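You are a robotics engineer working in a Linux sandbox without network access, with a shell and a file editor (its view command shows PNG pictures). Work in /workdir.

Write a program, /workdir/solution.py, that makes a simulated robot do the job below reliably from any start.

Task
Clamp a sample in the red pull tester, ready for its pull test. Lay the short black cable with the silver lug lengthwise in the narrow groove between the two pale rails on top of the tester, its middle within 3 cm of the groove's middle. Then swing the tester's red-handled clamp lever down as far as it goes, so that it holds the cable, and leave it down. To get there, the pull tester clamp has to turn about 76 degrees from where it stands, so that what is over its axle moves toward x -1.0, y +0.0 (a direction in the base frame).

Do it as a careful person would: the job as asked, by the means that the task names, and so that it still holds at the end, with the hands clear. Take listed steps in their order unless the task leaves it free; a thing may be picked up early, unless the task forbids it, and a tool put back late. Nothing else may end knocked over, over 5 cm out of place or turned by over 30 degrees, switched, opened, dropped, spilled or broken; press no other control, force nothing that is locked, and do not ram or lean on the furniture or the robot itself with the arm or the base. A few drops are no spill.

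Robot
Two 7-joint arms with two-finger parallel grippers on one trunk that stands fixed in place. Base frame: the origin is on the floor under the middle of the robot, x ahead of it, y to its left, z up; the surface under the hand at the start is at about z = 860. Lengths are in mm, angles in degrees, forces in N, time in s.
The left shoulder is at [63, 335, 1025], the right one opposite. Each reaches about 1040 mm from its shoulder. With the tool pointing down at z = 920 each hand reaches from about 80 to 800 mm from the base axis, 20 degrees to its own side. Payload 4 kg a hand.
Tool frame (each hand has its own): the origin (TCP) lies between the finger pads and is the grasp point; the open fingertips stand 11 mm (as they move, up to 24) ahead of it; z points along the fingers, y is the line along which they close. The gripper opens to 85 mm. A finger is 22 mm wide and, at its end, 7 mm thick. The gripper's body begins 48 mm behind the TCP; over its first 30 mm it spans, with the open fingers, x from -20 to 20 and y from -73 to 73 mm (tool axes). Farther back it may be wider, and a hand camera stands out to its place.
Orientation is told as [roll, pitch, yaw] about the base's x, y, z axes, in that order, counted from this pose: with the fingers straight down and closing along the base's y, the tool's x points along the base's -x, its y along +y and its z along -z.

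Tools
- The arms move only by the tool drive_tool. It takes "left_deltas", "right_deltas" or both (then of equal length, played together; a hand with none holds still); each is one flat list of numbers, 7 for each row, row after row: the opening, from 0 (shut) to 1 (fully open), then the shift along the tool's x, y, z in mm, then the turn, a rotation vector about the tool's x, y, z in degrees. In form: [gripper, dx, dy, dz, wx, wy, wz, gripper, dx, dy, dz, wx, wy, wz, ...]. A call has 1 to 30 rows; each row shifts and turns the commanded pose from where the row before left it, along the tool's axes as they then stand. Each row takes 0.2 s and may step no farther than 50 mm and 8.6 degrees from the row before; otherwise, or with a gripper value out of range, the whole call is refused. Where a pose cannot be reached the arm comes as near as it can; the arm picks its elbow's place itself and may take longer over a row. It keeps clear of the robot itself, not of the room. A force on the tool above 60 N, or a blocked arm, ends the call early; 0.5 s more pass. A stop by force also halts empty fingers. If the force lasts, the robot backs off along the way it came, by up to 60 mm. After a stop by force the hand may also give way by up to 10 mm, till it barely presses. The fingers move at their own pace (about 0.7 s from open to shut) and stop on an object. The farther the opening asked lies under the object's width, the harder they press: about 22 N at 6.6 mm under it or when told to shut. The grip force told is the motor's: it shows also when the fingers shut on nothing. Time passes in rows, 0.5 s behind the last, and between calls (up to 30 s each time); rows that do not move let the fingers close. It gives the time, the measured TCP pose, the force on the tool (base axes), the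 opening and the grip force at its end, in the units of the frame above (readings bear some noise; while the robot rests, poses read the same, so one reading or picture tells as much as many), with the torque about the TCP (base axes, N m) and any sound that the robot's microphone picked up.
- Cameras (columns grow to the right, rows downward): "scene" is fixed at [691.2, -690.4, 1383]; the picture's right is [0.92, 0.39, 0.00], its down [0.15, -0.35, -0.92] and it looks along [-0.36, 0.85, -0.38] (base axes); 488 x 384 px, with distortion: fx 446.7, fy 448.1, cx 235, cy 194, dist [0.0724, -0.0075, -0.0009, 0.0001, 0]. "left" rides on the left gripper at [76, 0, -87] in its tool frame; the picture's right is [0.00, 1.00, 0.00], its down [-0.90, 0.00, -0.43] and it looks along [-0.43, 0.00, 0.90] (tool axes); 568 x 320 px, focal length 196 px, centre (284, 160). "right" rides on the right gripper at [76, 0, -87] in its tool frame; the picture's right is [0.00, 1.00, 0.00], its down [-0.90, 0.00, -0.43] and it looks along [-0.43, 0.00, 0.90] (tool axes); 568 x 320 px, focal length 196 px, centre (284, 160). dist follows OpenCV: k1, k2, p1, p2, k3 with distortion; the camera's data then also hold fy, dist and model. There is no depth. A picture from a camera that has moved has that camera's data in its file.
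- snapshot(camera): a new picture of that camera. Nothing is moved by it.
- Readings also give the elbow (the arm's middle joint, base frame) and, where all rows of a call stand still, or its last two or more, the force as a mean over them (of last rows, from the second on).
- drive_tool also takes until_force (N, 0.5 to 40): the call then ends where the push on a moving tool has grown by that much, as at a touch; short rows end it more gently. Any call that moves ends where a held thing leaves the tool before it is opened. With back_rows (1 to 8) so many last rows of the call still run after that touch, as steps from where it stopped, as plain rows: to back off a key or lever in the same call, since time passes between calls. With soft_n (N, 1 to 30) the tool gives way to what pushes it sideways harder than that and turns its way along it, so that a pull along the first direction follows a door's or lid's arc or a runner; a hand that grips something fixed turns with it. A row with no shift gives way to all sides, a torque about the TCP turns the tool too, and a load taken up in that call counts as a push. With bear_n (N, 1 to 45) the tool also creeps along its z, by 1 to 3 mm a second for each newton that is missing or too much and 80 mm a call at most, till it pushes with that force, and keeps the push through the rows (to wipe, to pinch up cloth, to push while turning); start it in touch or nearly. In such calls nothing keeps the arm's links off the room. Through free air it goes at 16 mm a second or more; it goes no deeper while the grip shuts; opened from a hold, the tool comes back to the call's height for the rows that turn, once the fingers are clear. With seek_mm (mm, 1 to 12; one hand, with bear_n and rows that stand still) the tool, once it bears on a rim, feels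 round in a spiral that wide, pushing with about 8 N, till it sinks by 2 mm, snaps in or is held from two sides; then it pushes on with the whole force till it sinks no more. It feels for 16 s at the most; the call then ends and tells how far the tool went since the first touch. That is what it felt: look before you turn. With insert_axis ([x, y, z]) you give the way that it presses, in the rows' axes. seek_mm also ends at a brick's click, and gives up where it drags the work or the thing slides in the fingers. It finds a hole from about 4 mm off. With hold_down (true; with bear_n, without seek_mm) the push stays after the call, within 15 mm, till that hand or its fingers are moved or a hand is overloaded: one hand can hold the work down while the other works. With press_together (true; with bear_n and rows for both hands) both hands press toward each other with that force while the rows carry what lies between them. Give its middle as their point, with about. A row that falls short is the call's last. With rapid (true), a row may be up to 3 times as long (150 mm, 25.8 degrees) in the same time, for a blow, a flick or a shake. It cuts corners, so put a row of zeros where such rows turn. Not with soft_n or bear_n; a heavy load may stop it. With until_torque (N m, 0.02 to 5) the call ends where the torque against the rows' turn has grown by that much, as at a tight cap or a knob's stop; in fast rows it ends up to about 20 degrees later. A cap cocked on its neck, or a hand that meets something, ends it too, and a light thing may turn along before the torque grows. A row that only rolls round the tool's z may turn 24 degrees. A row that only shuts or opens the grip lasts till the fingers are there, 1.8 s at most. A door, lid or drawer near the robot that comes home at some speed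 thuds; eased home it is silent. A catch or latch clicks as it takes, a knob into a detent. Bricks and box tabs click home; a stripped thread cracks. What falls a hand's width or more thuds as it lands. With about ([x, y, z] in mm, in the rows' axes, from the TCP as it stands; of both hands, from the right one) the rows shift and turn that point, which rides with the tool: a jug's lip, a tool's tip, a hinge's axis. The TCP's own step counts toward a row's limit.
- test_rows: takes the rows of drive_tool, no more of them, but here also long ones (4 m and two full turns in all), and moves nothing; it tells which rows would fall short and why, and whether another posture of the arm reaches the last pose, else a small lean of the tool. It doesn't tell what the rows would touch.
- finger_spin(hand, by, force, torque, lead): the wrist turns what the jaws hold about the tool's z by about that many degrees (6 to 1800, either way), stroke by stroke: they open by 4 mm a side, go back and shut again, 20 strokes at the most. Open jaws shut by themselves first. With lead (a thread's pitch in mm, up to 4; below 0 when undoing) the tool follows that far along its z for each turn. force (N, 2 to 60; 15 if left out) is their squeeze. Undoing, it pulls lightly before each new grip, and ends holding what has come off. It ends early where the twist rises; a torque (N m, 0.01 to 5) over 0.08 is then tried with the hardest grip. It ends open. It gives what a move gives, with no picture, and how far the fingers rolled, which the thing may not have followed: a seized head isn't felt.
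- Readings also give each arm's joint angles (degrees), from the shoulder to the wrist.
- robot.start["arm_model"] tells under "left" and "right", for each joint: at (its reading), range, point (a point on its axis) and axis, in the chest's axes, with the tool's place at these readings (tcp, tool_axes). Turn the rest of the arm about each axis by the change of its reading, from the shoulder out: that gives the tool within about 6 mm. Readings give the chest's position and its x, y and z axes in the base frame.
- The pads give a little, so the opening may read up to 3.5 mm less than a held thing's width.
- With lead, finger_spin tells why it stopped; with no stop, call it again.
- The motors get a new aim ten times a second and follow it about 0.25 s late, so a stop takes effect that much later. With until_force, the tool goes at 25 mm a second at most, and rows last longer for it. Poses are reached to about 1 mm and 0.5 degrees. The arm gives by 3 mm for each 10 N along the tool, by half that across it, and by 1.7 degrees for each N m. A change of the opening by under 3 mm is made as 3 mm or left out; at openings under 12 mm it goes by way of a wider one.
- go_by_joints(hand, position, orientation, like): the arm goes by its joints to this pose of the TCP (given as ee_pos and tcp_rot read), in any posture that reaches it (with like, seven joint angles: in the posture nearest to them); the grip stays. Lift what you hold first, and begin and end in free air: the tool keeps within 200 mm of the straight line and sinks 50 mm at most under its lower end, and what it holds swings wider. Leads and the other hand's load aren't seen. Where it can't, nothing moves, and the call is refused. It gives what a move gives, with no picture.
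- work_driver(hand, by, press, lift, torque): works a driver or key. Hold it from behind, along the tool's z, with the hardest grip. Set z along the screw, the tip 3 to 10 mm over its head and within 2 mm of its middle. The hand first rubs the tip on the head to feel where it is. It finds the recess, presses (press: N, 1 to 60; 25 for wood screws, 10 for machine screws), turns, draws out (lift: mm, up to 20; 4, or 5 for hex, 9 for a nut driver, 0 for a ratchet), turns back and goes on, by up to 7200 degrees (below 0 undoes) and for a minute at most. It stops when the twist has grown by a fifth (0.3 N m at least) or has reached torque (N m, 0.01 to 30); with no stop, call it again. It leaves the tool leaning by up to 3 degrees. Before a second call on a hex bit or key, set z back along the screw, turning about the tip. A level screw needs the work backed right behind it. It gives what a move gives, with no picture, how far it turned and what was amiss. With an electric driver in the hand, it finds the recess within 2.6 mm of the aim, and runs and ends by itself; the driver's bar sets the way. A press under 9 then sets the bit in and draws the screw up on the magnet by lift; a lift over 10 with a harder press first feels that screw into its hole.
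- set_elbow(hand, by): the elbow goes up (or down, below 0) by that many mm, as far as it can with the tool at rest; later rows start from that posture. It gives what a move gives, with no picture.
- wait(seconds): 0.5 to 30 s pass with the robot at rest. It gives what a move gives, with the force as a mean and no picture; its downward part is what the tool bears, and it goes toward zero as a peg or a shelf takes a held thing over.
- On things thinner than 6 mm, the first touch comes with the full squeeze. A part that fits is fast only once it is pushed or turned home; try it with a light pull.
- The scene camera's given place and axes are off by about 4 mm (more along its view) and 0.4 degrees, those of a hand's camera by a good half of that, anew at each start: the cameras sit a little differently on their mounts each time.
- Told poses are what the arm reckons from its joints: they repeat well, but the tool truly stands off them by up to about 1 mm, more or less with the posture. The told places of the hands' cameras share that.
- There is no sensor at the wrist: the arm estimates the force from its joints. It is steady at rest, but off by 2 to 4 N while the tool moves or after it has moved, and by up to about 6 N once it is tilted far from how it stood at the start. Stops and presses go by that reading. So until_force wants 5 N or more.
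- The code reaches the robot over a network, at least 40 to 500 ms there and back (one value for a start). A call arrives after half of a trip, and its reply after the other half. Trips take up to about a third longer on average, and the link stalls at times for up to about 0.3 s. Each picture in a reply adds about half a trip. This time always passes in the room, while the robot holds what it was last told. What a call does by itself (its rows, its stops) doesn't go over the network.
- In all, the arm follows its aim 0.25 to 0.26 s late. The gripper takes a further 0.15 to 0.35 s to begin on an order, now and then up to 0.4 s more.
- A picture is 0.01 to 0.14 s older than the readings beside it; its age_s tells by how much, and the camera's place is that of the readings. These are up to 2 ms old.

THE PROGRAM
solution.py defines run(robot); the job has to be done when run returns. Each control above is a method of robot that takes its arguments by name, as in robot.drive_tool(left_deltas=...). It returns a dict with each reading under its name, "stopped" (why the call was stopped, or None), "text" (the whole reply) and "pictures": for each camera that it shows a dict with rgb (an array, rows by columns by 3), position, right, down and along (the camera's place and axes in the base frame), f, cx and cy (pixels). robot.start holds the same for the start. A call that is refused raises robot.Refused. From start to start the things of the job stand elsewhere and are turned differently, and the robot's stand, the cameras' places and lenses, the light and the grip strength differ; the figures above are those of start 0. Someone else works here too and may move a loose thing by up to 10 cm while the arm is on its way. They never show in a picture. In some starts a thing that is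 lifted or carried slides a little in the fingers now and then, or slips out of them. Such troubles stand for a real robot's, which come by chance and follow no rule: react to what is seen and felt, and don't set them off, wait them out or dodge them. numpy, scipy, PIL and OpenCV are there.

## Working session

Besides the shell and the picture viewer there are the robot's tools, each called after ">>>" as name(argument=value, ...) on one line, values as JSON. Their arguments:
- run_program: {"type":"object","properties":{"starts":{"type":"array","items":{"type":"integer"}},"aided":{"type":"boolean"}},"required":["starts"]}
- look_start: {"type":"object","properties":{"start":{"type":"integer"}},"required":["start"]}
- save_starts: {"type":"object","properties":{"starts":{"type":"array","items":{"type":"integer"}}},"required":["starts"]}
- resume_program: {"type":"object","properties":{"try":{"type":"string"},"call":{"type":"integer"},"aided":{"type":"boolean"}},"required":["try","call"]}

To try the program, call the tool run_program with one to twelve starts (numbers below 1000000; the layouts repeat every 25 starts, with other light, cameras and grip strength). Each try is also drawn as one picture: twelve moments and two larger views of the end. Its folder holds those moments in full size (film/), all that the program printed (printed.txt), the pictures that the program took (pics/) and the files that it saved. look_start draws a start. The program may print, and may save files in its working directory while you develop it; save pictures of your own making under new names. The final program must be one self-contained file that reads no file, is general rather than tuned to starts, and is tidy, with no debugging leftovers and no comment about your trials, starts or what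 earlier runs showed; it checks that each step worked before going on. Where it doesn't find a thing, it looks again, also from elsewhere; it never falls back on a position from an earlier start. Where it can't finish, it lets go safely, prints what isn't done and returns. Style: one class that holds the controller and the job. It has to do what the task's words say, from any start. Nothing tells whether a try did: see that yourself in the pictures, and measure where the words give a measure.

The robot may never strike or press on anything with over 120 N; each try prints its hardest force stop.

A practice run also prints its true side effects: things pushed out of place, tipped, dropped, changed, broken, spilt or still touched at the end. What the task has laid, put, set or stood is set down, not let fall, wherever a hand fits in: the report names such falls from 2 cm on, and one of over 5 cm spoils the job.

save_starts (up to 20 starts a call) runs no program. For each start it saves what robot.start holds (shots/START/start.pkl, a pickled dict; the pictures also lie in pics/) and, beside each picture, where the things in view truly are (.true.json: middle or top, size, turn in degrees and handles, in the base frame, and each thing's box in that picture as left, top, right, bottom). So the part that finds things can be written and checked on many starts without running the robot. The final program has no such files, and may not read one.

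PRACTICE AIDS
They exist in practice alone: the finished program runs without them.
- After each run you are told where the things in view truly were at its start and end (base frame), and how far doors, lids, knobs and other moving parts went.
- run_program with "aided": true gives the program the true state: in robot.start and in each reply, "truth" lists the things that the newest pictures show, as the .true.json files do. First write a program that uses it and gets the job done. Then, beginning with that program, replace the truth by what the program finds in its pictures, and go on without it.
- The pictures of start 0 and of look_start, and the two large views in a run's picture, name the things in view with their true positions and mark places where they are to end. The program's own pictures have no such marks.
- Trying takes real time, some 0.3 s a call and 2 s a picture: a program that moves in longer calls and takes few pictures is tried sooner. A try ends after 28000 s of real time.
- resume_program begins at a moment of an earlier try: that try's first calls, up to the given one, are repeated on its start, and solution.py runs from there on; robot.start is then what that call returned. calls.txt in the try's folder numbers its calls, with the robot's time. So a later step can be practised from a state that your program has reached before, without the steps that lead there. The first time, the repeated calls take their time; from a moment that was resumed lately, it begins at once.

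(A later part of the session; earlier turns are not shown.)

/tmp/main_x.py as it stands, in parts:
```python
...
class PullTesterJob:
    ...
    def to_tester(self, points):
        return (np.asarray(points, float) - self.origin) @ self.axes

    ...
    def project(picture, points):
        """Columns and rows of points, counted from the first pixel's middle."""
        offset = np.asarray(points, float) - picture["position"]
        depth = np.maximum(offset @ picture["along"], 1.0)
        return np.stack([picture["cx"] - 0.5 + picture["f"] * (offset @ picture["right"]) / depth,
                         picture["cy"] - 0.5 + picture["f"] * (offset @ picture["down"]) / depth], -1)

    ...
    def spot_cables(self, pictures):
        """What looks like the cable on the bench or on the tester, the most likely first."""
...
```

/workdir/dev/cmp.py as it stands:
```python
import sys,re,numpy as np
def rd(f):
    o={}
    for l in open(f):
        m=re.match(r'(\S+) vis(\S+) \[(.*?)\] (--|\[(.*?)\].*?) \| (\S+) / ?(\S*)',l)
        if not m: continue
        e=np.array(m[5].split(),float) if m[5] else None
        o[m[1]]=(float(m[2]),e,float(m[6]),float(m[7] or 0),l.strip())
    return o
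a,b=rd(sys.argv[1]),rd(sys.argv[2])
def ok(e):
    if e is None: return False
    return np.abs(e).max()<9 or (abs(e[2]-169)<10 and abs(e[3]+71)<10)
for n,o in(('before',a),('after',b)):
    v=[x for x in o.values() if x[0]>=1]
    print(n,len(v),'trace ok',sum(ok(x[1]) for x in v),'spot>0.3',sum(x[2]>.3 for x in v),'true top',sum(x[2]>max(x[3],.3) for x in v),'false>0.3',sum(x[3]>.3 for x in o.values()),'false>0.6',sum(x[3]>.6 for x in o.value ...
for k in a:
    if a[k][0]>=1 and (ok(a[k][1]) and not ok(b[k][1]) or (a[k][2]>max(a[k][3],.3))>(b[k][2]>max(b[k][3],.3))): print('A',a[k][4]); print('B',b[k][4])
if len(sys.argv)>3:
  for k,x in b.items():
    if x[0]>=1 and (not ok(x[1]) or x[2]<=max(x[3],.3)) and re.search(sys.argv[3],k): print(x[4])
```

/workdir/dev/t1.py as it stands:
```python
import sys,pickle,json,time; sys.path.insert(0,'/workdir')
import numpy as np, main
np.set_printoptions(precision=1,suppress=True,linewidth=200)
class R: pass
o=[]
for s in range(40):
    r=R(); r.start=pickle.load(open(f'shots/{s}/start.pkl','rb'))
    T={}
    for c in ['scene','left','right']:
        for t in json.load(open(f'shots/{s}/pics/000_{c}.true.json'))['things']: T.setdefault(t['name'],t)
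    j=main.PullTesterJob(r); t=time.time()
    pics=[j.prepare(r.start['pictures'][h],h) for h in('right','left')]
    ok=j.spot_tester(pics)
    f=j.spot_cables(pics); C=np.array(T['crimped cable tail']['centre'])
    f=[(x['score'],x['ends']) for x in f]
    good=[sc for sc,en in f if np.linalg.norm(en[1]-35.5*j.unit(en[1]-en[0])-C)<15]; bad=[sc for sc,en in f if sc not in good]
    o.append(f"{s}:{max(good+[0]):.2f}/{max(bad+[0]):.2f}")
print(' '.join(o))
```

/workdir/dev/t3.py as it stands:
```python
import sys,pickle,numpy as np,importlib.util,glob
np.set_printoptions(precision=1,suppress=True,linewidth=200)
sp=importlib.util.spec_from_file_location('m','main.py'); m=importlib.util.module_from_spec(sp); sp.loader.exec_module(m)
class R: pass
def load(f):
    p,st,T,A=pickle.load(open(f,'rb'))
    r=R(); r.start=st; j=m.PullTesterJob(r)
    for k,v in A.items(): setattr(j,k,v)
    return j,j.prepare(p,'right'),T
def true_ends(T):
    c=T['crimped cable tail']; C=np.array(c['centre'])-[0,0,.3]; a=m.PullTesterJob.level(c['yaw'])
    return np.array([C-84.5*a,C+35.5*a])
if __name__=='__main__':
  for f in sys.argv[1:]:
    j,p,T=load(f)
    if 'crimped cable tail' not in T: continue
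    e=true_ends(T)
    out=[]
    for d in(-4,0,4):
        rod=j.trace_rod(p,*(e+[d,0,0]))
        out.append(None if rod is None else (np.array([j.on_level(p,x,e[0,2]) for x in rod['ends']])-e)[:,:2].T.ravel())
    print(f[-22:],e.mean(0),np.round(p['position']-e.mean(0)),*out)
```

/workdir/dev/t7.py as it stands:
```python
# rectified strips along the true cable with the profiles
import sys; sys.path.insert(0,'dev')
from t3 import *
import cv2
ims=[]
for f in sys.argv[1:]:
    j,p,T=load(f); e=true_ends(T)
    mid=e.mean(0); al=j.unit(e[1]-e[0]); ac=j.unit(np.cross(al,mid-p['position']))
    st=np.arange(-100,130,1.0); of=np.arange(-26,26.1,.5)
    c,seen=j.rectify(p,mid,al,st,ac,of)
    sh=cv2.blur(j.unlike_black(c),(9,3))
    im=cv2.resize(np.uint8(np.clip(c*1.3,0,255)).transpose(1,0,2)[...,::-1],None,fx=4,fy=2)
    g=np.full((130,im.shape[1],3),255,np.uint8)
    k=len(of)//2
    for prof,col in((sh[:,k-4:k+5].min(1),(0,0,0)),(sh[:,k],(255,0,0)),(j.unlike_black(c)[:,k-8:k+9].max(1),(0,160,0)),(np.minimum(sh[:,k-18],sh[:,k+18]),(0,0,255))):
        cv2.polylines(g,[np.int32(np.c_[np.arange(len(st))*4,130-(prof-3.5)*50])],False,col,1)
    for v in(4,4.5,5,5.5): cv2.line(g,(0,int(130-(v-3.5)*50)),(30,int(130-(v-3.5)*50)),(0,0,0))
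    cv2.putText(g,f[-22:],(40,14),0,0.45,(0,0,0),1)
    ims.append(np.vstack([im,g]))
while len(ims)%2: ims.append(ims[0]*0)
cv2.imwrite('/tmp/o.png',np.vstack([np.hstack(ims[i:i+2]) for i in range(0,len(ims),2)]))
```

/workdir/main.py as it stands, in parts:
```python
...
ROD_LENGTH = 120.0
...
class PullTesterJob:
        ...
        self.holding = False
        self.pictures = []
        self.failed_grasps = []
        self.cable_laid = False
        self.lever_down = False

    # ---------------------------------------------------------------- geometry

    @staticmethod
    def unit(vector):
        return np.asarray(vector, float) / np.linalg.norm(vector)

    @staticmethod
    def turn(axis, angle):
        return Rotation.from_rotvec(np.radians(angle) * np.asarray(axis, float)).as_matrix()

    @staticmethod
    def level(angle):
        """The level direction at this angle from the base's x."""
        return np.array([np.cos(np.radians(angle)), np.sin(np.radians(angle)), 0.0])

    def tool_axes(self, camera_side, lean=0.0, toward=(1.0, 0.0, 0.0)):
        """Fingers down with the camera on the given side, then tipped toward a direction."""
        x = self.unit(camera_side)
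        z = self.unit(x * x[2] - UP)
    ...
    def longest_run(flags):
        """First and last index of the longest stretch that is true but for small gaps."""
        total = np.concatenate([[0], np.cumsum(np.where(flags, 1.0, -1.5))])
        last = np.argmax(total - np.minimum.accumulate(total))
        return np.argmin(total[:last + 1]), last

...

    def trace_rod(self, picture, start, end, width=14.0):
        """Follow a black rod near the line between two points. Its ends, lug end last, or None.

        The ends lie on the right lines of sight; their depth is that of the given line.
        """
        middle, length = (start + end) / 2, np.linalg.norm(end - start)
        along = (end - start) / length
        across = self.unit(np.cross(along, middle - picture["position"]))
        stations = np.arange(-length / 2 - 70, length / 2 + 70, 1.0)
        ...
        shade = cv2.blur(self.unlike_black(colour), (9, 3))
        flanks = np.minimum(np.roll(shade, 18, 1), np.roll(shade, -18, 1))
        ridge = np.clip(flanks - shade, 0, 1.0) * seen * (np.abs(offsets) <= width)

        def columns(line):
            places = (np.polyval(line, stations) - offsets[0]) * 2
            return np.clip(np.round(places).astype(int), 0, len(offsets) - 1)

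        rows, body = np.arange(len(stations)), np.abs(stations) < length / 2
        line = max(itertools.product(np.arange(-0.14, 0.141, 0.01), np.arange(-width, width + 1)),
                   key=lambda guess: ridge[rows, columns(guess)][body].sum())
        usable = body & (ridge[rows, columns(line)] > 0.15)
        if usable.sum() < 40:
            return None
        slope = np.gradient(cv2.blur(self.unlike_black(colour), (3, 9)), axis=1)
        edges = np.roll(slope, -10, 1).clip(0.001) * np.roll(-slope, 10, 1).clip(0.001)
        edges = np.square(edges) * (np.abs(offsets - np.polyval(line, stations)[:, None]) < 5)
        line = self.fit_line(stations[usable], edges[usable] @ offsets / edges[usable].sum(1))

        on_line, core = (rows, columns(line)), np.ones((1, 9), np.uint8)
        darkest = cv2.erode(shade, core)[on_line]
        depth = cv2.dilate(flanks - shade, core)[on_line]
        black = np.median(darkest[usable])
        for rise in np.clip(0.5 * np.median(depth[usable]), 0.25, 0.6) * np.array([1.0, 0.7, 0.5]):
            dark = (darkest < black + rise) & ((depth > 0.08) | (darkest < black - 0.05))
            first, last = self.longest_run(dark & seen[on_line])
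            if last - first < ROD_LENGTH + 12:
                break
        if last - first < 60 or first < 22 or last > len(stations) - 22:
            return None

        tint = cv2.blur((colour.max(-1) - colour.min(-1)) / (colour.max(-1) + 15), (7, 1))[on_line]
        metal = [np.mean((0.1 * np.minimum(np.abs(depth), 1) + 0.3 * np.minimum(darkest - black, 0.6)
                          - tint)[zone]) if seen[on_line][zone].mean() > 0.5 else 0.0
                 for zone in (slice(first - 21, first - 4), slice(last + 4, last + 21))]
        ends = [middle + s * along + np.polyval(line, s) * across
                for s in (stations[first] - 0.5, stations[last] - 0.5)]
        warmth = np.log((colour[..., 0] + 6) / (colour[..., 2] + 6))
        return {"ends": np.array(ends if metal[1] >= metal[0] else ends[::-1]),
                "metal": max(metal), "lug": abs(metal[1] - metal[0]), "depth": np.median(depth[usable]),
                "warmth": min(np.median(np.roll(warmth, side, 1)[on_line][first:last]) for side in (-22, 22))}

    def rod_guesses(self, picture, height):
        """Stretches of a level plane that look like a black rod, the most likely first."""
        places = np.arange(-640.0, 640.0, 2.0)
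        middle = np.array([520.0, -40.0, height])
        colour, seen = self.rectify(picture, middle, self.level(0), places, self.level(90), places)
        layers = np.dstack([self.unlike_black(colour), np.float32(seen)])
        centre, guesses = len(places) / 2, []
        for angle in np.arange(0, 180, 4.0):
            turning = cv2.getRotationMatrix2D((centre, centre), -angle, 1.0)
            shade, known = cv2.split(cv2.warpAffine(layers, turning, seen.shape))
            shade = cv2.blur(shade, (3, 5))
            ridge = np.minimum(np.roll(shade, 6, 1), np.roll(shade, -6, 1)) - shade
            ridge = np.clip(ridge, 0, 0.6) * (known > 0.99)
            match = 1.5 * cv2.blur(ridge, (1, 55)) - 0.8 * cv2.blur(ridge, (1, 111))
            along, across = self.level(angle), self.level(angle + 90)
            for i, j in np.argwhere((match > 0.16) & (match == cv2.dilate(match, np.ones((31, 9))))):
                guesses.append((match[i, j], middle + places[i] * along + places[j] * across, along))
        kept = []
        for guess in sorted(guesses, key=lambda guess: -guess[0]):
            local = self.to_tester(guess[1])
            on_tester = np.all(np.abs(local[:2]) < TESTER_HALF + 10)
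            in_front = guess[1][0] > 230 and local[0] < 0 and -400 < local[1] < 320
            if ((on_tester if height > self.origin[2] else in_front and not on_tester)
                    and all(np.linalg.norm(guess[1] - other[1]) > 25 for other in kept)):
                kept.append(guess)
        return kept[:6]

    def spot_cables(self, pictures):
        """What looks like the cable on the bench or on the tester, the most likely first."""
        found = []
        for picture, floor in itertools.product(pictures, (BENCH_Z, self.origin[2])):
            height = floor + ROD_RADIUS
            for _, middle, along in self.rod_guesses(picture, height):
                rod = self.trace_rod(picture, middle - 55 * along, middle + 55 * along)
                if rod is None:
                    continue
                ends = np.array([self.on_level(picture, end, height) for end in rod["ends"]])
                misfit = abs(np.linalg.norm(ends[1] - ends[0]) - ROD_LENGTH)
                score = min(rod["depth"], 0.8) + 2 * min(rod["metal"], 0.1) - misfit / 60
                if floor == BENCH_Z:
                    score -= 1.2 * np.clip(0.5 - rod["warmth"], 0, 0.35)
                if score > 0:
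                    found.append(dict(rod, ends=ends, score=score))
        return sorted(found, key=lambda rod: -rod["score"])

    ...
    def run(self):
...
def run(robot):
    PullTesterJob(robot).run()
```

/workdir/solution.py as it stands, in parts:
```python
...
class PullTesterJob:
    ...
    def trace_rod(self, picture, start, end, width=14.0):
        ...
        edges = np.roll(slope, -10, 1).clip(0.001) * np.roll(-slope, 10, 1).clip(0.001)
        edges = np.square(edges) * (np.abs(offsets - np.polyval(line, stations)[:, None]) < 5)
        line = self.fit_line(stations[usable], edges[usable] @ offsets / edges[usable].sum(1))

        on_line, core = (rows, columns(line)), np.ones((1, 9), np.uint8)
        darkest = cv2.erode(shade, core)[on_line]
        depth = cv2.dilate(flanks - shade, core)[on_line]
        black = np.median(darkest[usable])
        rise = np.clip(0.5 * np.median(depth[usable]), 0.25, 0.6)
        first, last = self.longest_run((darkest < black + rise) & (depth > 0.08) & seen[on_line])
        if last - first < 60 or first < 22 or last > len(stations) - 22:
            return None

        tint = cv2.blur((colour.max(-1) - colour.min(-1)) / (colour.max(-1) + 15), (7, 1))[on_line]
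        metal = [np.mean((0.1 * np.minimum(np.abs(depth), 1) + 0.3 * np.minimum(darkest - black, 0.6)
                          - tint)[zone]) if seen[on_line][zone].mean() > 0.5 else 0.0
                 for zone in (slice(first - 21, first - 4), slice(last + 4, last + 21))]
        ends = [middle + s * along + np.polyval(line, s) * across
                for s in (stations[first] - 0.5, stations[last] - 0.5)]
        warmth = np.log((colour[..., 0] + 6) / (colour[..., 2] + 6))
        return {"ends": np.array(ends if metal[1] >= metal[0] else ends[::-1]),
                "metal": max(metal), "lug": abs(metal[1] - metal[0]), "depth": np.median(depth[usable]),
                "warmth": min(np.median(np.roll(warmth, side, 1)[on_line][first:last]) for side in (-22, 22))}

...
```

```bash
cd /workdir && python3 dev/t1.py > /tmp/t1_before.txt; python3 - <<'EOF'
s=open('main.py').read()
old=s[s.index('        tint = cv2.blur((colour.max(-1)'):s.index('    def rod_guesses')]
new='''        tint = cv2.blur((colour.max(-1) - colour.min(-1)) / (colour.max(-1) + 15), (7, 1))
        shine = 0.1 * np.abs(depth).clip(0, 1) + 0.3 * np.minimum(darkest - black, 0.6) - tint[on_line]
        metal = [shine[zone].mean() if seen[on_line][zone].mean() > 0.5 else 0.0
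                 for zone in (slice(first - 21, first - 4), slice(last + 4, last + 21))]
        near, centre = np.arange(2, 8), shade[on_line]
        steps = [np.mean(centre[end + out * near] - centre[end - out * (near + 1)])
                 for end, out in ((first, -1), (last, 1))]
        warmth = np.log((colour[..., 0] + 6) / (colour[..., 2] + 6))
        beside = [np.median(np.roll(warmth, side, 1)[on_line][first:last]) for side in (-22, 22)]
        ends = [middle + s * along + np.polyval(line, s) * across
                for s in (stations[first] - 0.5, stations[last] - 0.5)]
        return {"ends": np.array(ends if metal[1] >= metal[0] else ends[::-1]),
                "metal": max(metal), "lug": abs(metal[1] - metal[0]), "step": min(steps),
                "depth": np.median(depth[usable]), "warmth": min(beside)}

'''
s=s.replace(old,new)
old='''                score = min(rod["depth"], 0.8) + 2 * min(rod["metal"], 0.1) - misfit / 60
'''
new='''                score = (min(rod["depth"], 0.8) + 2 * min(rod["metal"], 0.1) - misfit / 60
                         - 0.7 * np.clip(0.45 - rod["step"], 0, 0.45))
'''
assert old in s
s=s.replace(old,new)
open('main.py','w').write(s)
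EOF
python3 dev/t5.py $(ls runs/01[0-4]_*/s*.pkl) > /tmp/after.txt;python3 dev/cmp.py /tmp/before.txt /tmp/after.txt '^01[0-24]' | cut -c1-150; python3 dev/t1.py > /tmp/t1_after.txt; paste <(cut -c1-70 /tmp/t1_before.txt) <(cut -c1-70 /tmp/t1_after.txt) | head -5
```

```text
before 369 trace ok 319 spot>0.3 333 true top 314 false>0.3 173 false>0.6 91
after 369 trace ok 347 spot>0.3 349 true top 345 false>0.3 125 false>0.6 46
A 013_start67/s20 vis1.0 [-264. -252.  279.] [ -4.5  -1.6 -11.3   6.6] m0.04 l0.11 d1.34 | 0.60 /
B 013_start67/s20 vis1.0 [-264. -252.  279.] [ -4.5  -1.6 -11.3   5.6] m0.05 l0.12 d1.34 | 0.30 /
010_start13/s10 vis1.0 [-26. -82. 145.] [ 0.3  4.5  1.5 10.9] m-0.13 l0.19 d0.84 | 0.79 / 0.46 [ 6. 19.  5.]
010_start13/s14 vis1.0 [-227.   35.  241.] [ 0.   0.9  1.  11.5] m-0.08 l0.20 d0.84 | 0.49 /
010_start26/s10 vis1.0 [-45.  79. 128.] [-0.2 -0.4 -9.5 -5.2] m0.06 l0.39 d0.56 | 0.58 /
010_start26/s11 vis1.0 [-53.  80. 145.] [ 1.1  1.4 -9.1 -3.4] m-0.03 l0.29 d0.84 | 0.67 / 0.16 [ 9. 11.  4.]
010_start26/s12 vis1.0 [-92.  58. 164.] [ 2.6  1.5 -9.6 -2.5] m-0.07 l0.22 d1.16 | 0.54 /
010_start26/s14 vis1.0 [-23. -92. 137.] [ 2.3  1.2  3.5 10.3] m0.04 l0.32 d1.12 | 0.76 / 0.33 [ 9. 49.  4.]
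010_start26/s26 vis1.0 [-87.  69. 165.] [ -0.4   0.  140.6 -77.9] m-0.04 l0.14 d0.69 | 0.24 / 0.23 [-2.  5.  4.]
010_start26/s28 vis1.0 [-92.  60. 164.] [ 0.2 -0.7 -5.8  4.6] m-0.12 l0.22 d0.70 | 0.23 /
010_start26/s34 vis1.0 [ -3. -98. 138.] [-0.9 -1.   1.5  9.5] m0.01 l0.24 d0.75 | 0.63 / 0.28 [ 17. -63.   4.]
014_start66/s10 vis1.0 [-145.   60.  127.] [ 0.7 -0.5 -1.5 23.4] m-0.00 l0.37 d1.08 | 0.27 / 0.77 [31. 16.  4.]
014_start66/s12 vis1.0 [-145.   60.  127.] [ 0.9 -0.5 -1.6 23.4] m0.00 l0.38 d1.07 | 0.15 / 0.85 [31. 14.  4.]
014_start66/s13 vis1.0 [-83.  67. 170.] [ 0.6  1.  -0.9 -0.5] m0.03 l0.42 d1.33 | 0.47 / 0.88 [29. 17.  4.]
014_start66/s14 vis1.0 [-145.   60.  127.] [ 0.9 -0.3 -1.6 22.4] m0.00 l0.37 d1.06 | 0.20 / 0.77 [31. 17.  4.]
014_start66/s15 vis1.0 [-83.  67. 170.] [ 0.5  1.  -1.9 -1.5] m0.01 l0.41 d1.37 | 0.81 / 0.88 [29. 18.  4.]
014_start66/s18 vis1.0 [-144.   60.  127.] [ 1.  -0.4 -1.6 23.4] m0.00 l0.37 d1.07 | 0.22 / 0.77 [31. 15.  4.]
014_start66/s21 vis1.0 [-289. -258.  282.] [ 2.6  3.5  4.7 18. ] m0.03 l0.25 d0.90 | 0.00 / 0.72 [33. 14.  4.]
0:0.94/0.18 1:0.92/0.76 2:0.99/0.57 3:0.97/0.31 4:0.81/0.02 5:0.81/0.5	0:0.94/0.00 1:0.85/0.45 2:0.99/0.36 3:0.97/0.07 4:0.81/0.00 5:0.81/0.3
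```

```bash
cd /workdir && cat /tmp/t1_before.txt /tmp/t1_after.txt; python3 dev/t7.py runs/014_start66/s{10,13}.pkl
```

```text
0:0.94/0.18 1:0.92/0.76 2:0.99/0.57 3:0.97/0.31 4:0.81/0.02 5:0.81/0.58 6:0.88/0.39 7:0.86/0.39 8:0.85/0.22 9:0.92/0.03 10:0.76/0.11 11:0.98/0.15 12:0.91/0.52 13:0.88/0.23 14:0.94/0.17 15:0.90/0.00 16:0.90/0.41 17:0.84/0.34 18:0.88/0.21 19:0.72/0.46 20:0.81/0.41 21:0.99/0.70 22:0.88/0.46 23:1.00/0.44 24:0.88/0.00 25:0.92/0.58 26:0.86/0.30 27:0.97/0.64 28:0.95/0.00 29:0.92/0.34 30:0.81/0.40 31:0.99/0.37 32:0.92/0.60 33:0.80/0.38 34:0.81/0.57 35:0.76/0.00 36:0.98/0.34 37:0.87/0.00 38:0.93/0.11 39:0.99/0.58
0:0.94/0.00 1:0.85/0.45 2:0.99/0.36 3:0.97/0.07 4:0.81/0.00 5:0.81/0.33 6:0.88/0.25 7:0.86/0.12 8:0.85/0.00 9:0.92/0.00 10:0.76/0.00 11:0.98/0.00 12:0.91/0.20 13:0.82/0.00 14:0.94/0.00 15:0.90/0.00 16:0.90/0.18 17:0.84/0.03 18:0.88/0.00 19:0.72/0.25 20:0.81/0.09 21:0.99/0.40 22:0.88/0.22 23:1.00/0.26 24:0.88/0.00 25:0.92/0.26 26:0.80/0.11 27:0.97/0.37 28:0.95/0.00 29:0.92/0.21 30:0.74/0.24 31:0.99/0.18 32:0.92/0.36 33:0.80/0.07 34:0.81/0.27 35:0.64/0.00 36:0.98/0.02 37:0.87/0.00 38:0.90/0.00 39:0.99/0.28
```

View /tmp/o.png

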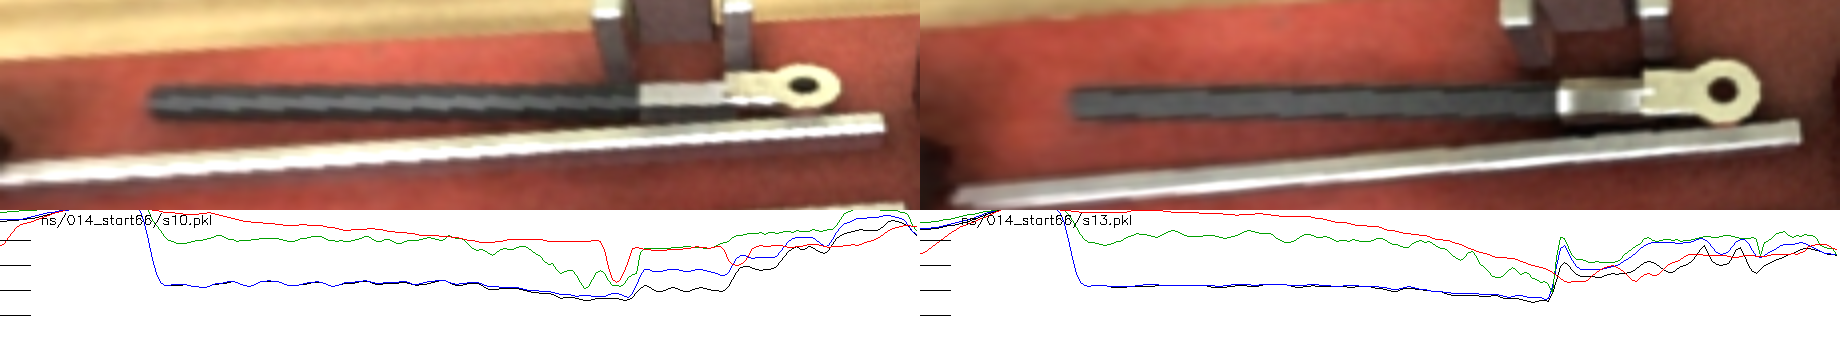

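```bash
cd /workdir && cat > dev/t9.py <<'EOF'
import sys; sys.path.insert(0,'dev')
from t3 import *
import cv2
ims=[]
for f in sys.argv[1:]:
    j,p,T=load(f); im=cv2.resize(np.asarray(p['rgb'])[...,::-1],None,fx=1.6,fy=1.6,interpolation=cv2.INTER_CUBIC)
    for x,c in zip(j.spot_cables([p])[:3],((0,255,0),(255,255,0),(255,0,255))):
        uv=(j.project(p,x['ends'])+.5)*1.6
        cv2.line(im,tuple(np.int32(uv[0])),tuple(np.int32(uv[1])),c,1); cv2.circle(im,tuple(np.int32(uv[1])),4,c)
        print(f[-12:],j.to_tester(x['ends']).ravel(),{k:round(float(v),2) for k,v in x.items() if k!='ends'})
    ims.append(im)
while len(ims)%2: ims.append(ims[0]*0)
cv2.imwrite('/tmp/o.png',np.vstack([np.hstack(ims[i:i+2]) for i in range(0,len(ims),2)]))
EOF
python3 dev/t9.py runs/014_start66/s{10,13}.pkl
```

```text
rt66/s10.pkl [ 42.8 -43.6   4.5  19.2  75.    4.5] {'metal': 0.13, 'lug': 0.38, 'step': 0.14, 'depth': 0.9, 'warmth': 0.46, 'score': 0.77}
rt66/s10.pkl [ 38.8 -79.    4.5  27.6  65.    4.5] {'metal': 0.0, 'lug': 0.37, 'step': 0.27, 'depth': 1.08, 'warmth': 0.15, 'score': 0.27}
rt66/s10.pkl [ 41.  -79.8   4.5  25.3  65.8   4.5] {'metal': -0.06, 'lug': 0.3, 'step': 0.32, 'depth': 0.99, 'warmth': 0.26, 'score': 0.14}
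rt66/s13.pkl [ 40.7 -42.2   4.5  16.4  76.5   4.5] {'metal': 0.11, 'lug': 0.4, 'step': 0.3, 'depth': 0.95, 'warmth': 0.78, 'score': 0.88}
rt66/s13.pkl [ 38.6 -79.    4.5  27.8  54.1   4.5] {'metal': 0.02, 'lug': 0.42, 'step': 0.23, 'depth': 1.37, 'warmth': 0.81, 'score': 0.47}
rt66/s13.pkl [ 38.7 -16.9   4.5  16.1  75.    4.5] {'metal': 0.07, 'lug': 0.36, 'step': 0.27, 'depth': 0.89, 'warmth': 0.77, 'score': 0.39}
```

View /tmp/o.png

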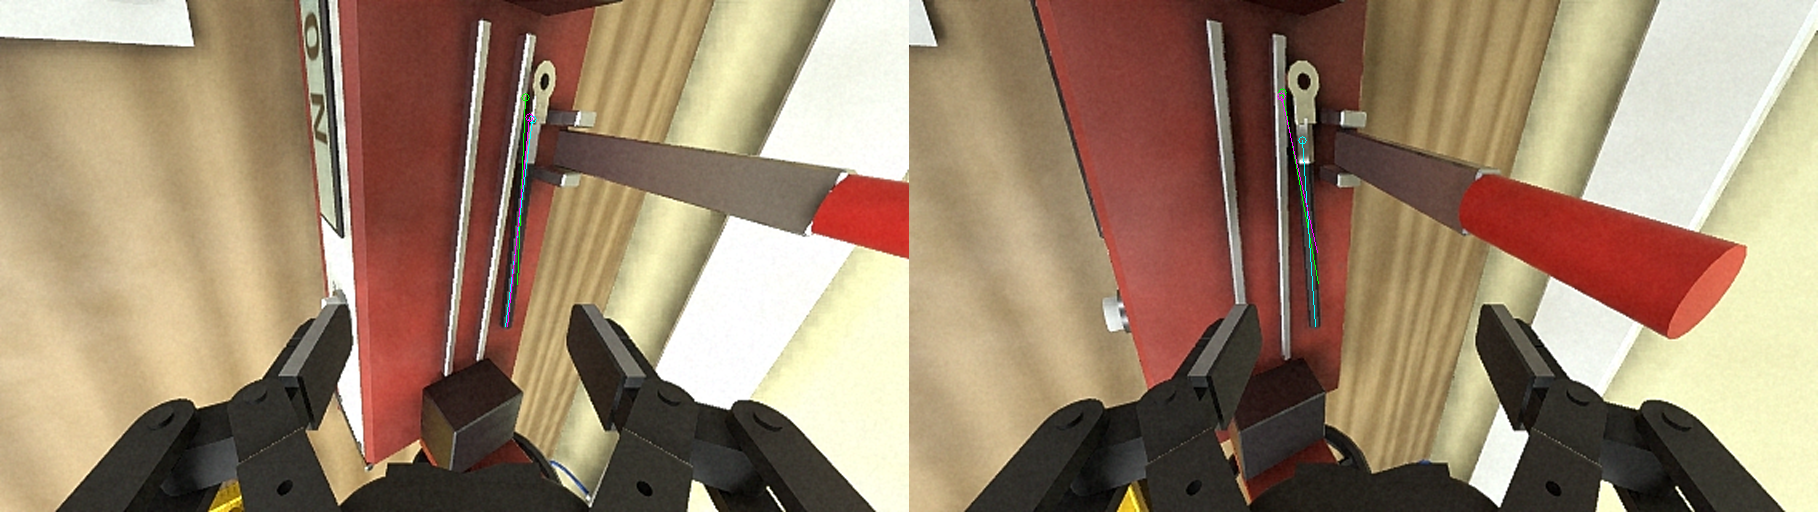

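```bash
cd /workdir && cp main.py /tmp/main_a.py && python3 - <<'EOF'
s=open('main.py').read()
old='''        rows, body = np.arange(len(stations)), np.abs(stations) < length / 2
        line = max(itertools.product(np.arange(-0.14, 0.141, 0.01), np.arange(-width, width + 1)),
                   key=lambda guess: ridge[rows, columns(guess)][body].sum())
        usable = body & (ridge[rows, columns(line)] > 0.15)
'''
new='''        rows = np.arange(len(stations))
        lines = list(itertools.product(np.arange(-0.14, 0.141, 0.01), np.arange(-width, width + 1)))
        totals = np.cumsum([ridge[rows, columns(line)] for line in lines], 1)
        stretches = (totals[:, int(length):] - totals[:, :-int(length)])[:, 30:-30]
        best, first = np.unravel_index(stretches.argmax(), stretches.shape)
        line, body = lines[best], (rows > first + 30) & (rows <= first + 30 + length)
        usable = body & (ridge[rows, columns(line)] > 0.15)
'''
assert old in s
s=s.replace(old,new)
open('main.py','w').write(s)
EOF
cp /tmp/after.txt /tmp/after1.txt; python3 dev/t5.py $(ls runs/01[0-4]_*/s*.pkl) > /tmp/after.txt;python3 dev/cmp.py /tmp/after1.txt /tmp/after.txt '^01[0-24]' | cut -c1-150; python3 dev/t1.py
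```

```text
before 369 trace ok 347 spot>0.3 349 true top 345 false>0.3 125 false>0.6 46
after 369 trace ok 345 spot>0.3 352 true top 349 false>0.3 43 false>0.6 10
A 010_start13/s14 vis1.0 [-227.   35.  241.] [ 0.   0.9  1.  11.5] m-0.08 l0.20 d0.84 | 0.49 /
B 010_start13/s14 vis1.0 [-227.   35.  241.] [-0.   0.9  1.  11.5] m-0.08 l0.20 d0.84 | 0.28 /
A 010_start26/s38 vis1.0 [-94.  61. 166.] [-1.3  0.2 -6.2 -3.3] m-0.11 l0.21 d0.85 | 0.52 /
B 010_start26/s38 vis1.0 [-94.  61. 166.] [-1.2  0.2 -6.3 -3.3] m-0.12 l0.22 d0.85 | 0.55 / 0.58 [ -4. -18.   4.]
A 010_start5/s14 vis1.0 [-95.  62. 166.] [-1.   1.9 -8.3 -2.5] m0.06 l0.31 d0.77 | 0.78 / 0.56 [-3.  5.  4.]
B 010_start5/s14 vis1.0 [-95.  62. 166.] [-1.1  1.9 -9.3 -2.5] m0.06 l0.32 d0.78 | 0.79 /
A 014_start66/s13 vis1.0 [-83.  67. 170.] [ 0.6  1.  -0.9 -0.5] m0.03 l0.42 d1.33 | 0.47 / 0.88 [29. 17.  4.]
B 014_start66/s13 vis1.0 [-83.  67. 170.] [ 0.5 -0.  -0.9 12.4] m0.03 l0.42 d1.36 | 0.47 / 0.66 [28. 18.  4.]
010_start13/s10 vis1.0 [-26. -82. 145.] [ 0.4  4.5  1.5 10.9] m-0.12 l0.19 d0.85 | 0.71 / 0.07 [  5. -33.   5.]
010_start13/s14 vis1.0 [-227.   35.  241.] [-0.   0.9  1.  11.5] m-0.08 l0.20 d0.84 | 0.28 /
010_start26/s10 vis1.0 [-45.  79. 128.] [-0.3 -0.3 -9.5 -5.2] m0.06 l0.39 d0.55 | 0.58 /
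010_start26/s11 vis1.0 [-53.  80. 145.] [ 0.8  1.3 -9.  -4.4] m0.01 l0.33 d0.78 | 0.69 /
010_start26/s12 vis1.0 [-92.  58. 164.] [ 2.5  1.5 -9.6 -2.5] m-0.09 l0.22 d1.15 | 0.45 / 0.38 [  6. -10.   4.]
010_start26/s14 vis1.0 [-23. -92. 137.] [ 2.3  1.1  3.5 10.3] m0.04 l0.32 d1.11 | 0.74 /
010_start26/s26 vis1.0 [-87.  69. 165.] [ 0.2 -0.4 -5.8 21.6] m-0.20 l0.15 d0.65 | 0.00 /
010_start26/s28 vis1.0 [-92.  60. 164.] [ 0.  -0.6 -5.7  4.6] m-0.14 l0.21 d0.68 | 0.00 /
010_start26/s34 vis1.0 [ -3. -98. 138.] [-0.9 -1.   1.5  9.5] m0.01 l0.24 d0.76 | 0.65 / 0.34 [ 16. -63.   4.]
010_start26/s38 vis1.0 [-94.  61. 166.] [-1.2  0.2 -6.3 -3.3] m-0.12 l0.22 d0.85 | 0.55 / 0.58 [ -4. -18.   4.]
010_start5/s14 vis1.0 [-95.  62. 166.] [-1.1  1.9 -9.3 -2.5] m0.06 l0.32 d0.78 | 0.79 /
014_start66/s10 vis1.0 [-145.   60.  127.] [ 0.7 -0.5 -1.5 23.4] m-0.00 l0.37 d1.10 | 0.27 /
014_start66/s12 vis1.0 [-145.   60.  127.] [ 0.8 -0.4 -1.5 24.4] m-0.00 l0.38 d1.08 | 0.19 /
014_start66/s13 vis1.0 [-83.  67. 170.] [ 0.5 -0.  -0.9 12.4] m0.03 l0.42 d1.36 | 0.47 / 0.66 [28. 18.  4.]
014_start66/s14 vis1.0 [-145.   60.  127.] [ 0.9 -0.2 -1.6 22.4] m0.00 l0.37 d1.07 | 0.22 /
014_start66/s18 vis1.0 [-144.   60.  127.] [ 1.  -0.4 -1.6 23.4] m0.00 l0.37 d1.10 | 0.25 /
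014_start66/s21 vis1.0 [-289. -258.  282.] [ 2.7  3.4  4.7 18. ] m0.03 l0.25 d0.90 | 0.41 /
0:0.94/0.00 1:0.85/0.46 2:0.99/0.29 3:0.97/0.07 4:0.81/0.00 5:0.82/0.34 6:0.88/0.24 7:0.86/0.05 8:0.85/0.00 9:0.92/0.00 10:0.76/0.00 11:0.97/0.00 12:0.91/0.20 13:0.88/0.00 14:0.94/0.00 15:0.89/0.00 16:0.90/0.18 17:0.84/0.03 18:0.88/0.00 19:0.72/0.21 20:0.81/0.09 21:0.99/0.40 22:0.88/0.14 23:0.98/0.27 24:0.88/0.00 25:0.92/0.26 26:0.81/0.11 27:0.97/0.37 28:0.96/0.00 29:0.92/0.21 30:0.74/0.23 31:0.99/0.20 32:0.94/0.38 33:0.80/0.00 34:0.81/0.27 35:0.64/0.00 36:0.98/0.03 37:0.88/0.00 38:0.90/0.00 39:0.99/0.28
```

```bash
cd /workdir && cp main.py /tmp/main_b.py && python3 - <<'EOF'
s=open('main.py').read()
old=s[s.index('        for rise in np.clip(0.5 * np.median(depth[usable])'):s.index('        if last - first < 60 or first < 22')]
new='''        rise = np.clip(0.5 * np.median(depth[usable]), 0.25, 0.6)
        dark = (darkest < black + rise) & ((depth > 0.08) | (darkest < black - 0.05))
        first, last = self.longest_run(dark & seen[on_line])
        step = np.correlate(shade[on_line], np.repeat([-0.2, 0, 0.2], [5, 3, 5]), "same")
        if last - first > ROD_LENGTH + 6:
            lengths = range(int(ROD_LENGTH) - 10, min(int(ROD_LENGTH) + 12, last - first + 1))
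            first, last = max([run for n in lengths for run in ((first, first + n), (last - n, last))]
                              + [(first, last)], key=lambda run: step[run[1]] - step[run[0]]
                              + 0.15 * (run[1] - run[0] <= lengths[-1]))
'''
s=s.replace(old,new)
old=s[s.index('        near, centre = np.arange(2, 8), shade[on_line]'):s.index('        warmth = np.log((colour[..., 0] + 6) / (colour[..., 2] + 6))\n        beside')]
s=s.replace(old,'')
s=s.replace('"step": min(steps),','"step": min(-step[first], step[last]),')
open('main.py','w').write(s)
EOF
cp /tmp/after.txt /tmp/after2.txt; python3 dev/t5.py $(ls runs/01[0-4]_*/s*.pkl) > /tmp/after.txt;python3 dev/cmp.py /tmp/after2.txt /tmp/after.txt '^01[0-24]' | cut -c1-150; python3 dev/t1.py
```

```text
before 369 trace ok 345 spot>0.3 352 true top 349 false>0.3 43 false>0.6 10
after 0 trace ok 0 spot>0.3 0 true top 0 false>0.3 0 false>0.6 0multiprocessing.pool.RemoteTraceback: 
"""
Traceback (most recent call last):
  File "/workdir/dev/t5.py", line 18, in one
    fs=j.spot_cables([p]); g=[x for x in fs if np.linalg.norm(j.cable_middle(x['ends'])-C)<18]; b=[x for x in fs if np.linalg.norm(j.cable_middle(x['ends'])-C)>=18]
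  File "/workdir/main.py", line 586, in spot_cables
    rod = self.trace_rod(picture, middle - 55 * along, middle + 55 * along)
  File "/workdir/main.py", line 535, in trace_rod
    first, last = max([run for n in lengths for run in ((first, first + n), (last - n, last))]
                  ~~~^^^^^^^^^^^^^^^^^^^^^^^^^^^^^^^^^^^^^^^^^^^^^^^^^^^^^^^^^^^^^^^^^^^^^^^^^
  File "/workdir/main.py", line 536, in <lambda>
    + [(first, last)], key=lambda run: step[run[1]] - step[run[0]]
                                       ~~~~^^^^^^^^
IndexError: index 250 is out of bounds for axis 0 with size 250
"""

The above exception was the direct cause of the following exception:

Traceback (most recent call last):
  File "/workdir/dev/t5.py", line 22, in <module>
    for r in P.map(one,sys.argv[1:]):
             ~~~~~^^^^^^^^^^^^^^^^^^
IndexError: index 250 is out of bounds for axis 0 with size 250
Traceback (most recent call last):
  File "/workdir/dev/cmp.py", line 18, in <module>
    if a[k][0]>=1 and (ok(a[k][1]) and not ok(b[k][1]) or (a[k][2]>max(a[k][3],.3))>(b[k][2]>max(b[k][3],.3))): print('A',a[k][4]); print('B',b[k][4])
                                              ~^^^
KeyError: '010_start10/s02'
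Traceback (most recent call last):
  File "/workdir/dev/t1.py", line 14, in <module>
    f=j.spot_cables(pics); C=np.array(T['crimped cable tail']['centre'])
  File "/workdir/main.py", line 586, in spot_cables
    rod = self.trace_rod(picture, middle - 55 * along, middle + 55 * along)
  File "/workdir/main.py", line 535, in trace_rod
    first, last = max([run for n in lengths for run in ((first, first + n), (last - n, last))]
                  ~~~^^^^^^^^^^^^^^^^^^^^^^^^^^^^^^^^^^^^^^^^^^^^^^^^^^^^^^^^^^^^^^^^^^^^^^^^^
  File "/workdir/main.py", line 536, in <lambda>
    + [(first, last)], key=lambda run: step[run[1]] - step[run[0]]
                                       ~~~~^^^^^^^^
IndexError: index 250 is out of bounds for axis 0 with size 250
```

```bash
cd /workdir && python3 - <<'EOF'
s=open('main.py').read()
old=s[s.index('        step = np.correlate(shade[on_line]'):s.index('        tint = cv2.blur((colour.max(-1)')]
new='''        if last - first < 60 or first < 22 or last > len(stations) - 22:
            return None
        step = np.correlate(shade[on_line], np.repeat([-0.2, 0, 0.2], [5, 3, 5]), "same")
        if last - first > ROD_LENGTH + 6:
            first, last = self.trim_run(first, last, step)

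'''
s=s.replace(old,new)
new='''    @staticmethod
    def trim_run(first, last, step):
        """Cut a dark run that is too long for the rod where the shade steps up to the lug."""
        lengths = range(int(ROD_LENGTH) - 10, min(int(ROD_LENGTH) + 12, last - first + 1))
        runs = [run for length in lengths for run in ((first, first + length), (last - length, last))]
        start, end = max(runs, key=lambda run: step[run[1]] - step[run[0]])
        return (start, end) if min(-step[start], step[end]) > 0.2 else (first, last)

'''
s=s.replace('    def trace_rod(self',new+'    def trace_rod(self')
open('main.py','w').write(s)
EOF
python3 dev/t5.py $(ls runs/01[0-4]_*/s*.pkl) > /tmp/after.txt;python3 dev/cmp.py /tmp/after2.txt /tmp/after.txt '^01[0-24]' | cut -c1-150; python3 dev/t1.py
```

```text
before 369 trace ok 345 spot>0.3 352 true top 349 false>0.3 43 false>0.6 10
after 369 trace ok 358 spot>0.3 353 true top 352 false>0.3 30 false>0.6 6
A 013_start70/s15 vis1.0 [-224. -257.  284.] [-1.4 -0.2  0.7  5.5] m0.13 l0.53 d1.26 | 0.90 /
B 013_start70/s15 vis1.0 [-224. -257.  284.] [-1.5 -0.2 -0.3  4.5] m0.13 l0.53 d1.26 | 0.00 /
A 014_start67/s08 vis1.0 [-96.  67. 164.] [ 0.9  0.6 -0.2  2.7] m0.05 l0.48 d1.33 | 0.85 / 0.20 [-83.  52.   4.]
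B 014_start67/s08 vis1.0 [-96.  67. 164.] [ 0.9  0.3 -1.2 -0.3] m0.05 l0.48 d1.33 | 0.00 / 0.13 [-83.  52.   4.]
A 014_start67/s10 vis1.0 [-96.  69. 164.] [ 0.8  0.4 -0.1  2.7] m0.04 l0.48 d1.35 | 0.84 / 0.13 [-83.  54.   4.]
B 014_start67/s10 vis1.0 [-96.  69. 164.] [ 0.7  0.3 -1.1  0.7] m0.04 l0.47 d1.35 | 0.00 / 0.11 [-83.  54.   4.]
A 014_start67/s12 vis1.0 [-96.  69. 164.] [ 0.8  0.9 -0.1  8.7] m0.03 l0.46 d1.34 | 0.86 / 0.14 [-83.  53.   4.]
B 014_start67/s12 vis1.0 [-96.  69. 164.] [ 0.7  0.2 -1.1  0.7] m0.04 l0.48 d1.34 | 0.00 / 0.12 [-83.  53.   4.]
A 014_start67/s16 vis1.0 [-98.  74. 163.] [ 0.9  0.3 -0.1  1.7] m0.04 l0.47 d1.34 | 0.82 / 0.19 [-83.  56.   4.]
B 014_start67/s16 vis1.0 [-98.  74. 163.] [ 0.8  0.1 -1.1 -0.2] m0.05 l0.48 d1.34 | 0.00 / 0.19 [-83.  56.   4.]
A 014_start67/s18 vis1.0 [-97.  69. 164.] [ 0.8  0.4 -1.2  2.7] m0.05 l0.48 d1.34 | 0.83 / 0.17 [-83.  53.   4.]
B 014_start67/s18 vis1.0 [-97.  69. 164.] [ 0.8  0.3 -1.2  0.7] m0.04 l0.48 d1.34 | 0.00 / 0.14 [-83.  53.   4.]
A 014_start67/s20 vis1.0 [-97.  69. 164.] [ 0.9  0.4 -0.2  1.7] m0.05 l0.49 d1.34 | 0.84 / 0.14 [-83.  54.   4.]
B 014_start67/s20 vis1.0 [-97.  69. 164.] [ 0.8  0.4 -1.2  0.7] m0.05 l0.48 d1.34 | 0.00 / 0.11 [-83.  54.   4.]
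A 014_start67/s22 vis1.0 [-176.    5.  244.] [-1.4 -2.2  2.2  2.5] m0.05 l0.50 d1.28 | 0.88 /
B 014_start67/s22 vis1.0 [-176.    5.  244.] [-1.5 -2.2  1.2  1.5] m0.06 l0.50 d1.28 | 0.00 /
A 014_start67/s26 vis1.0 [-97.  70. 163.] [ 0.9  0.4 -0.2  1.7] m0.04 l0.47 d1.35 | 0.83 / 0.10 [-83.  54.   4.]
B 014_start67/s26 vis1.0 [-97.  70. 163.] [ 0.8  0.3 -1.2 -0.3] m0.04 l0.47 d1.35 | 0.00 / 0.08 [-83.  54.   4.]
A 014_start67/s28 vis1.0 [-97.  69. 163.] [0.6 0.2 0.  2.7] m0.05 l0.48 d1.35 | 0.85 / 0.15 [-83.  53.   4.]
B 014_start67/s28 vis1.0 [-97.  69. 163.] [0.6 0.  0.  0.8] m0.05 l0.48 d1.35 | 0.00 / 0.10 [-83.  53.   4.]
010_start26/s10 vis1.0 [-45.  79. 128.] [-0.3 -0.3 -9.5 -5.2] m0.06 l0.39 d0.55 | 0.58 /
010_start26/s11 vis1.0 [-53.  80. 145.] [ 0.8  1.3 -9.  -4.4] m0.01 l0.33 d0.78 | 0.69 /
010_start26/s12 vis1.0 [-92.  58. 164.] [ 2.5  1.6 -9.6 -5.5] m-0.09 l0.21 d1.15 | 0.50 /
010_start26/s14 vis1.0 [-23. -92. 137.] [2.3 1.2 3.5 9.3] m0.04 l0.32 d1.11 | 0.76 /
010_start5/s14 vis1.0 [-95.  62. 166.] [-1.1  1.9 -9.3 -4.5] m0.06 l0.32 d0.78 | 0.81 /
014_start67/s08 vis1.0 [-96.  67. 164.] [ 0.9  0.3 -1.2 -0.3] m0.05 l0.48 d1.33 | 0.00 / 0.13 [-83.  52.   4.]
014_start67/s10 vis1.0 [-96.  69. 164.] [ 0.7  0.3 -1.1  0.7] m0.04 l0.47 d1.35 | 0.00 / 0.11 [-83.  54.   4.]
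014_start67/s12 vis1.0 [-96.  69. 164.] [ 0.7  0.2 -1.1  0.7] m0.04 l0.48 d1.34 | 0.00 / 0.12 [-83.  53.   4.]
014_start67/s16 vis1.0 [-98.  74. 163.] [ 0.8  0.1 -1.1 -0.2] m0.05 l0.48 d1.34 | 0.00 / 0.19 [-83.  56.   4.]
014_start67/s18 vis1.0 [-97.  69. 164.] [ 0.8  0.3 -1.2  0.7] m0.04 l0.48 d1.34 | 0.00 / 0.14 [-83.  53.   4.]
014_start67/s20 vis1.0 [-97.  69. 164.] [ 0.8  0.4 -1.2  0.7] m0.05 l0.48 d1.34 | 0.00 / 0.11 [-83.  54.   4.]
014_start67/s22 vis1.0 [-176.    5.  244.] [-1.5 -2.2  1.2  1.5] m0.06 l0.50 d1.28 | 0.00 /
014_start67/s26 vis1.0 [-97.  70. 163.] [ 0.8  0.3 -1.2 -0.3] m0.04 l0.47 d1.35 | 0.00 / 0.08 [-83.  54.   4.]
014_start67/s28 vis1.0 [-97.  69. 163.] [0.6 0.  0.  0.8] m0.05 l0.48 d1.35 | 0.00 / 0.10 [-83.  53.   4.]
0:0.94/0.00 1:0.79/0.45 2:0.99/0.26 3:0.97/0.04 4:0.81/0.00 5:0.82/0.32 6:0.88/0.21 7:0.86/0.05 8:0.85/0.00 9:0.92/0.00 10:0.76/0.00 11:0.97/0.00 12:0.91/0.20 13:0.81/0.00 14:0.94/0.00 15:0.89/0.00 16:0.90/0.17 17:0.84/0.03 18:0.88/0.00 19:0.70/0.20 20:0.81/0.09 21:0.99/0.40 22:0.88/0.13 23:0.98/0.15 24:0.88/0.00 25:0.92/0.26 26:0.44/0.08 27:0.97/0.37 28:0.93/0.00 29:0.92/0.17 30:0.74/0.16 31:0.99/0.17 32:0.94/0.00 33:0.80/0.00 34:0.80/0.27 35:0.65/0.00 36:0.98/0.03 37:0.88/0.00 38:0.64/0.00 39:0.99/0.28
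```

```bash
cd /workdir && python3 - <<'EOF'
s=open('main.py').read()
old=s[s.index('        if last - first < 60 or first < 22'):s.index('        tint = cv2.blur((colour.max(-1)')]
new='''        step = np.correlate(shade[on_line], np.repeat([-1, 0, 1], [6, 3, 6]) / 6, "same")
        if last - first > ROD_LENGTH + 6:
            first, last = self.trim_run(first, min(last, len(stations) - 1), step)
        if last - first < 60 or first < 22 or last > len(stations) - 22:
            return None

'''
s=s.replace(old,new)
open('main.py','w').write(s)
EOF
cat dev/t1.py; python3 dev/t1.py
```

```text
import sys,pickle,json,time; sys.path.insert(0,'/workdir')
import numpy as np, main
np.set_printoptions(precision=1,suppress=True,linewidth=200)
class R: pass
o=[]
for s in range(40):
    r=R(); r.start=pickle.load(open(f'shots/{s}/start.pkl','rb'))
    T={}
    for c in ['scene','left','right']:
        for t in json.load(open(f'shots/{s}/pics/000_{c}.true.json'))['things']: T.setdefault(t['name'],t)
    j=main.PullTesterJob(r); t=time.time()
    pics=[j.prepare(r.start['pictures'][h],h) for h in('right','left')]
    ok=j.spot_tester(pics)
    f=j.spot_cables(pics); C=np.array(T['crimped cable tail']['centre'])
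    f=[(x['score'],x['ends']) for x in f]
    good=[sc for sc,en in f if np.linalg.norm(en[1]-35.5*j.unit(en[1]-en[0])-C)<15]; bad=[sc for sc,en in f if sc not in good]
    o.append(f"{s}:{max(good+[0]):.2f}/{max(bad+[0]):.2f}")
print(' '.join(o))
0:0.94/0.00 1:0.81/0.45 2:0.99/0.26 3:0.97/0.05 4:0.81/0.00 5:0.82/0.33 6:0.88/0.22 7:0.86/0.05 8:0.85/0.00 9:0.92/0.00 10:0.76/0.00 11:0.97/0.00 12:0.91/0.20 13:0.83/0.16 14:0.94/0.00 15:0.89/0.00 16:0.90/0.18 17:0.84/0.03 18:0.88/0.00 19:0.71/0.20 20:0.81/0.09 21:0.99/0.40 22:0.88/0.13 23:0.98/0.24 24:0.88/0.00 25:0.92/0.26 26:0.80/0.10 27:0.97/0.37 28:0.95/0.00 29:0.92/0.18 30:0.74/0.18 31:0.99/0.18 32:0.94/0.02 33:0.80/0.00 34:0.81/0.27 35:0.65/0.00 36:0.98/0.03 37:0.88/0.00 38:0.89/0.00 39:0.99/0.28
```

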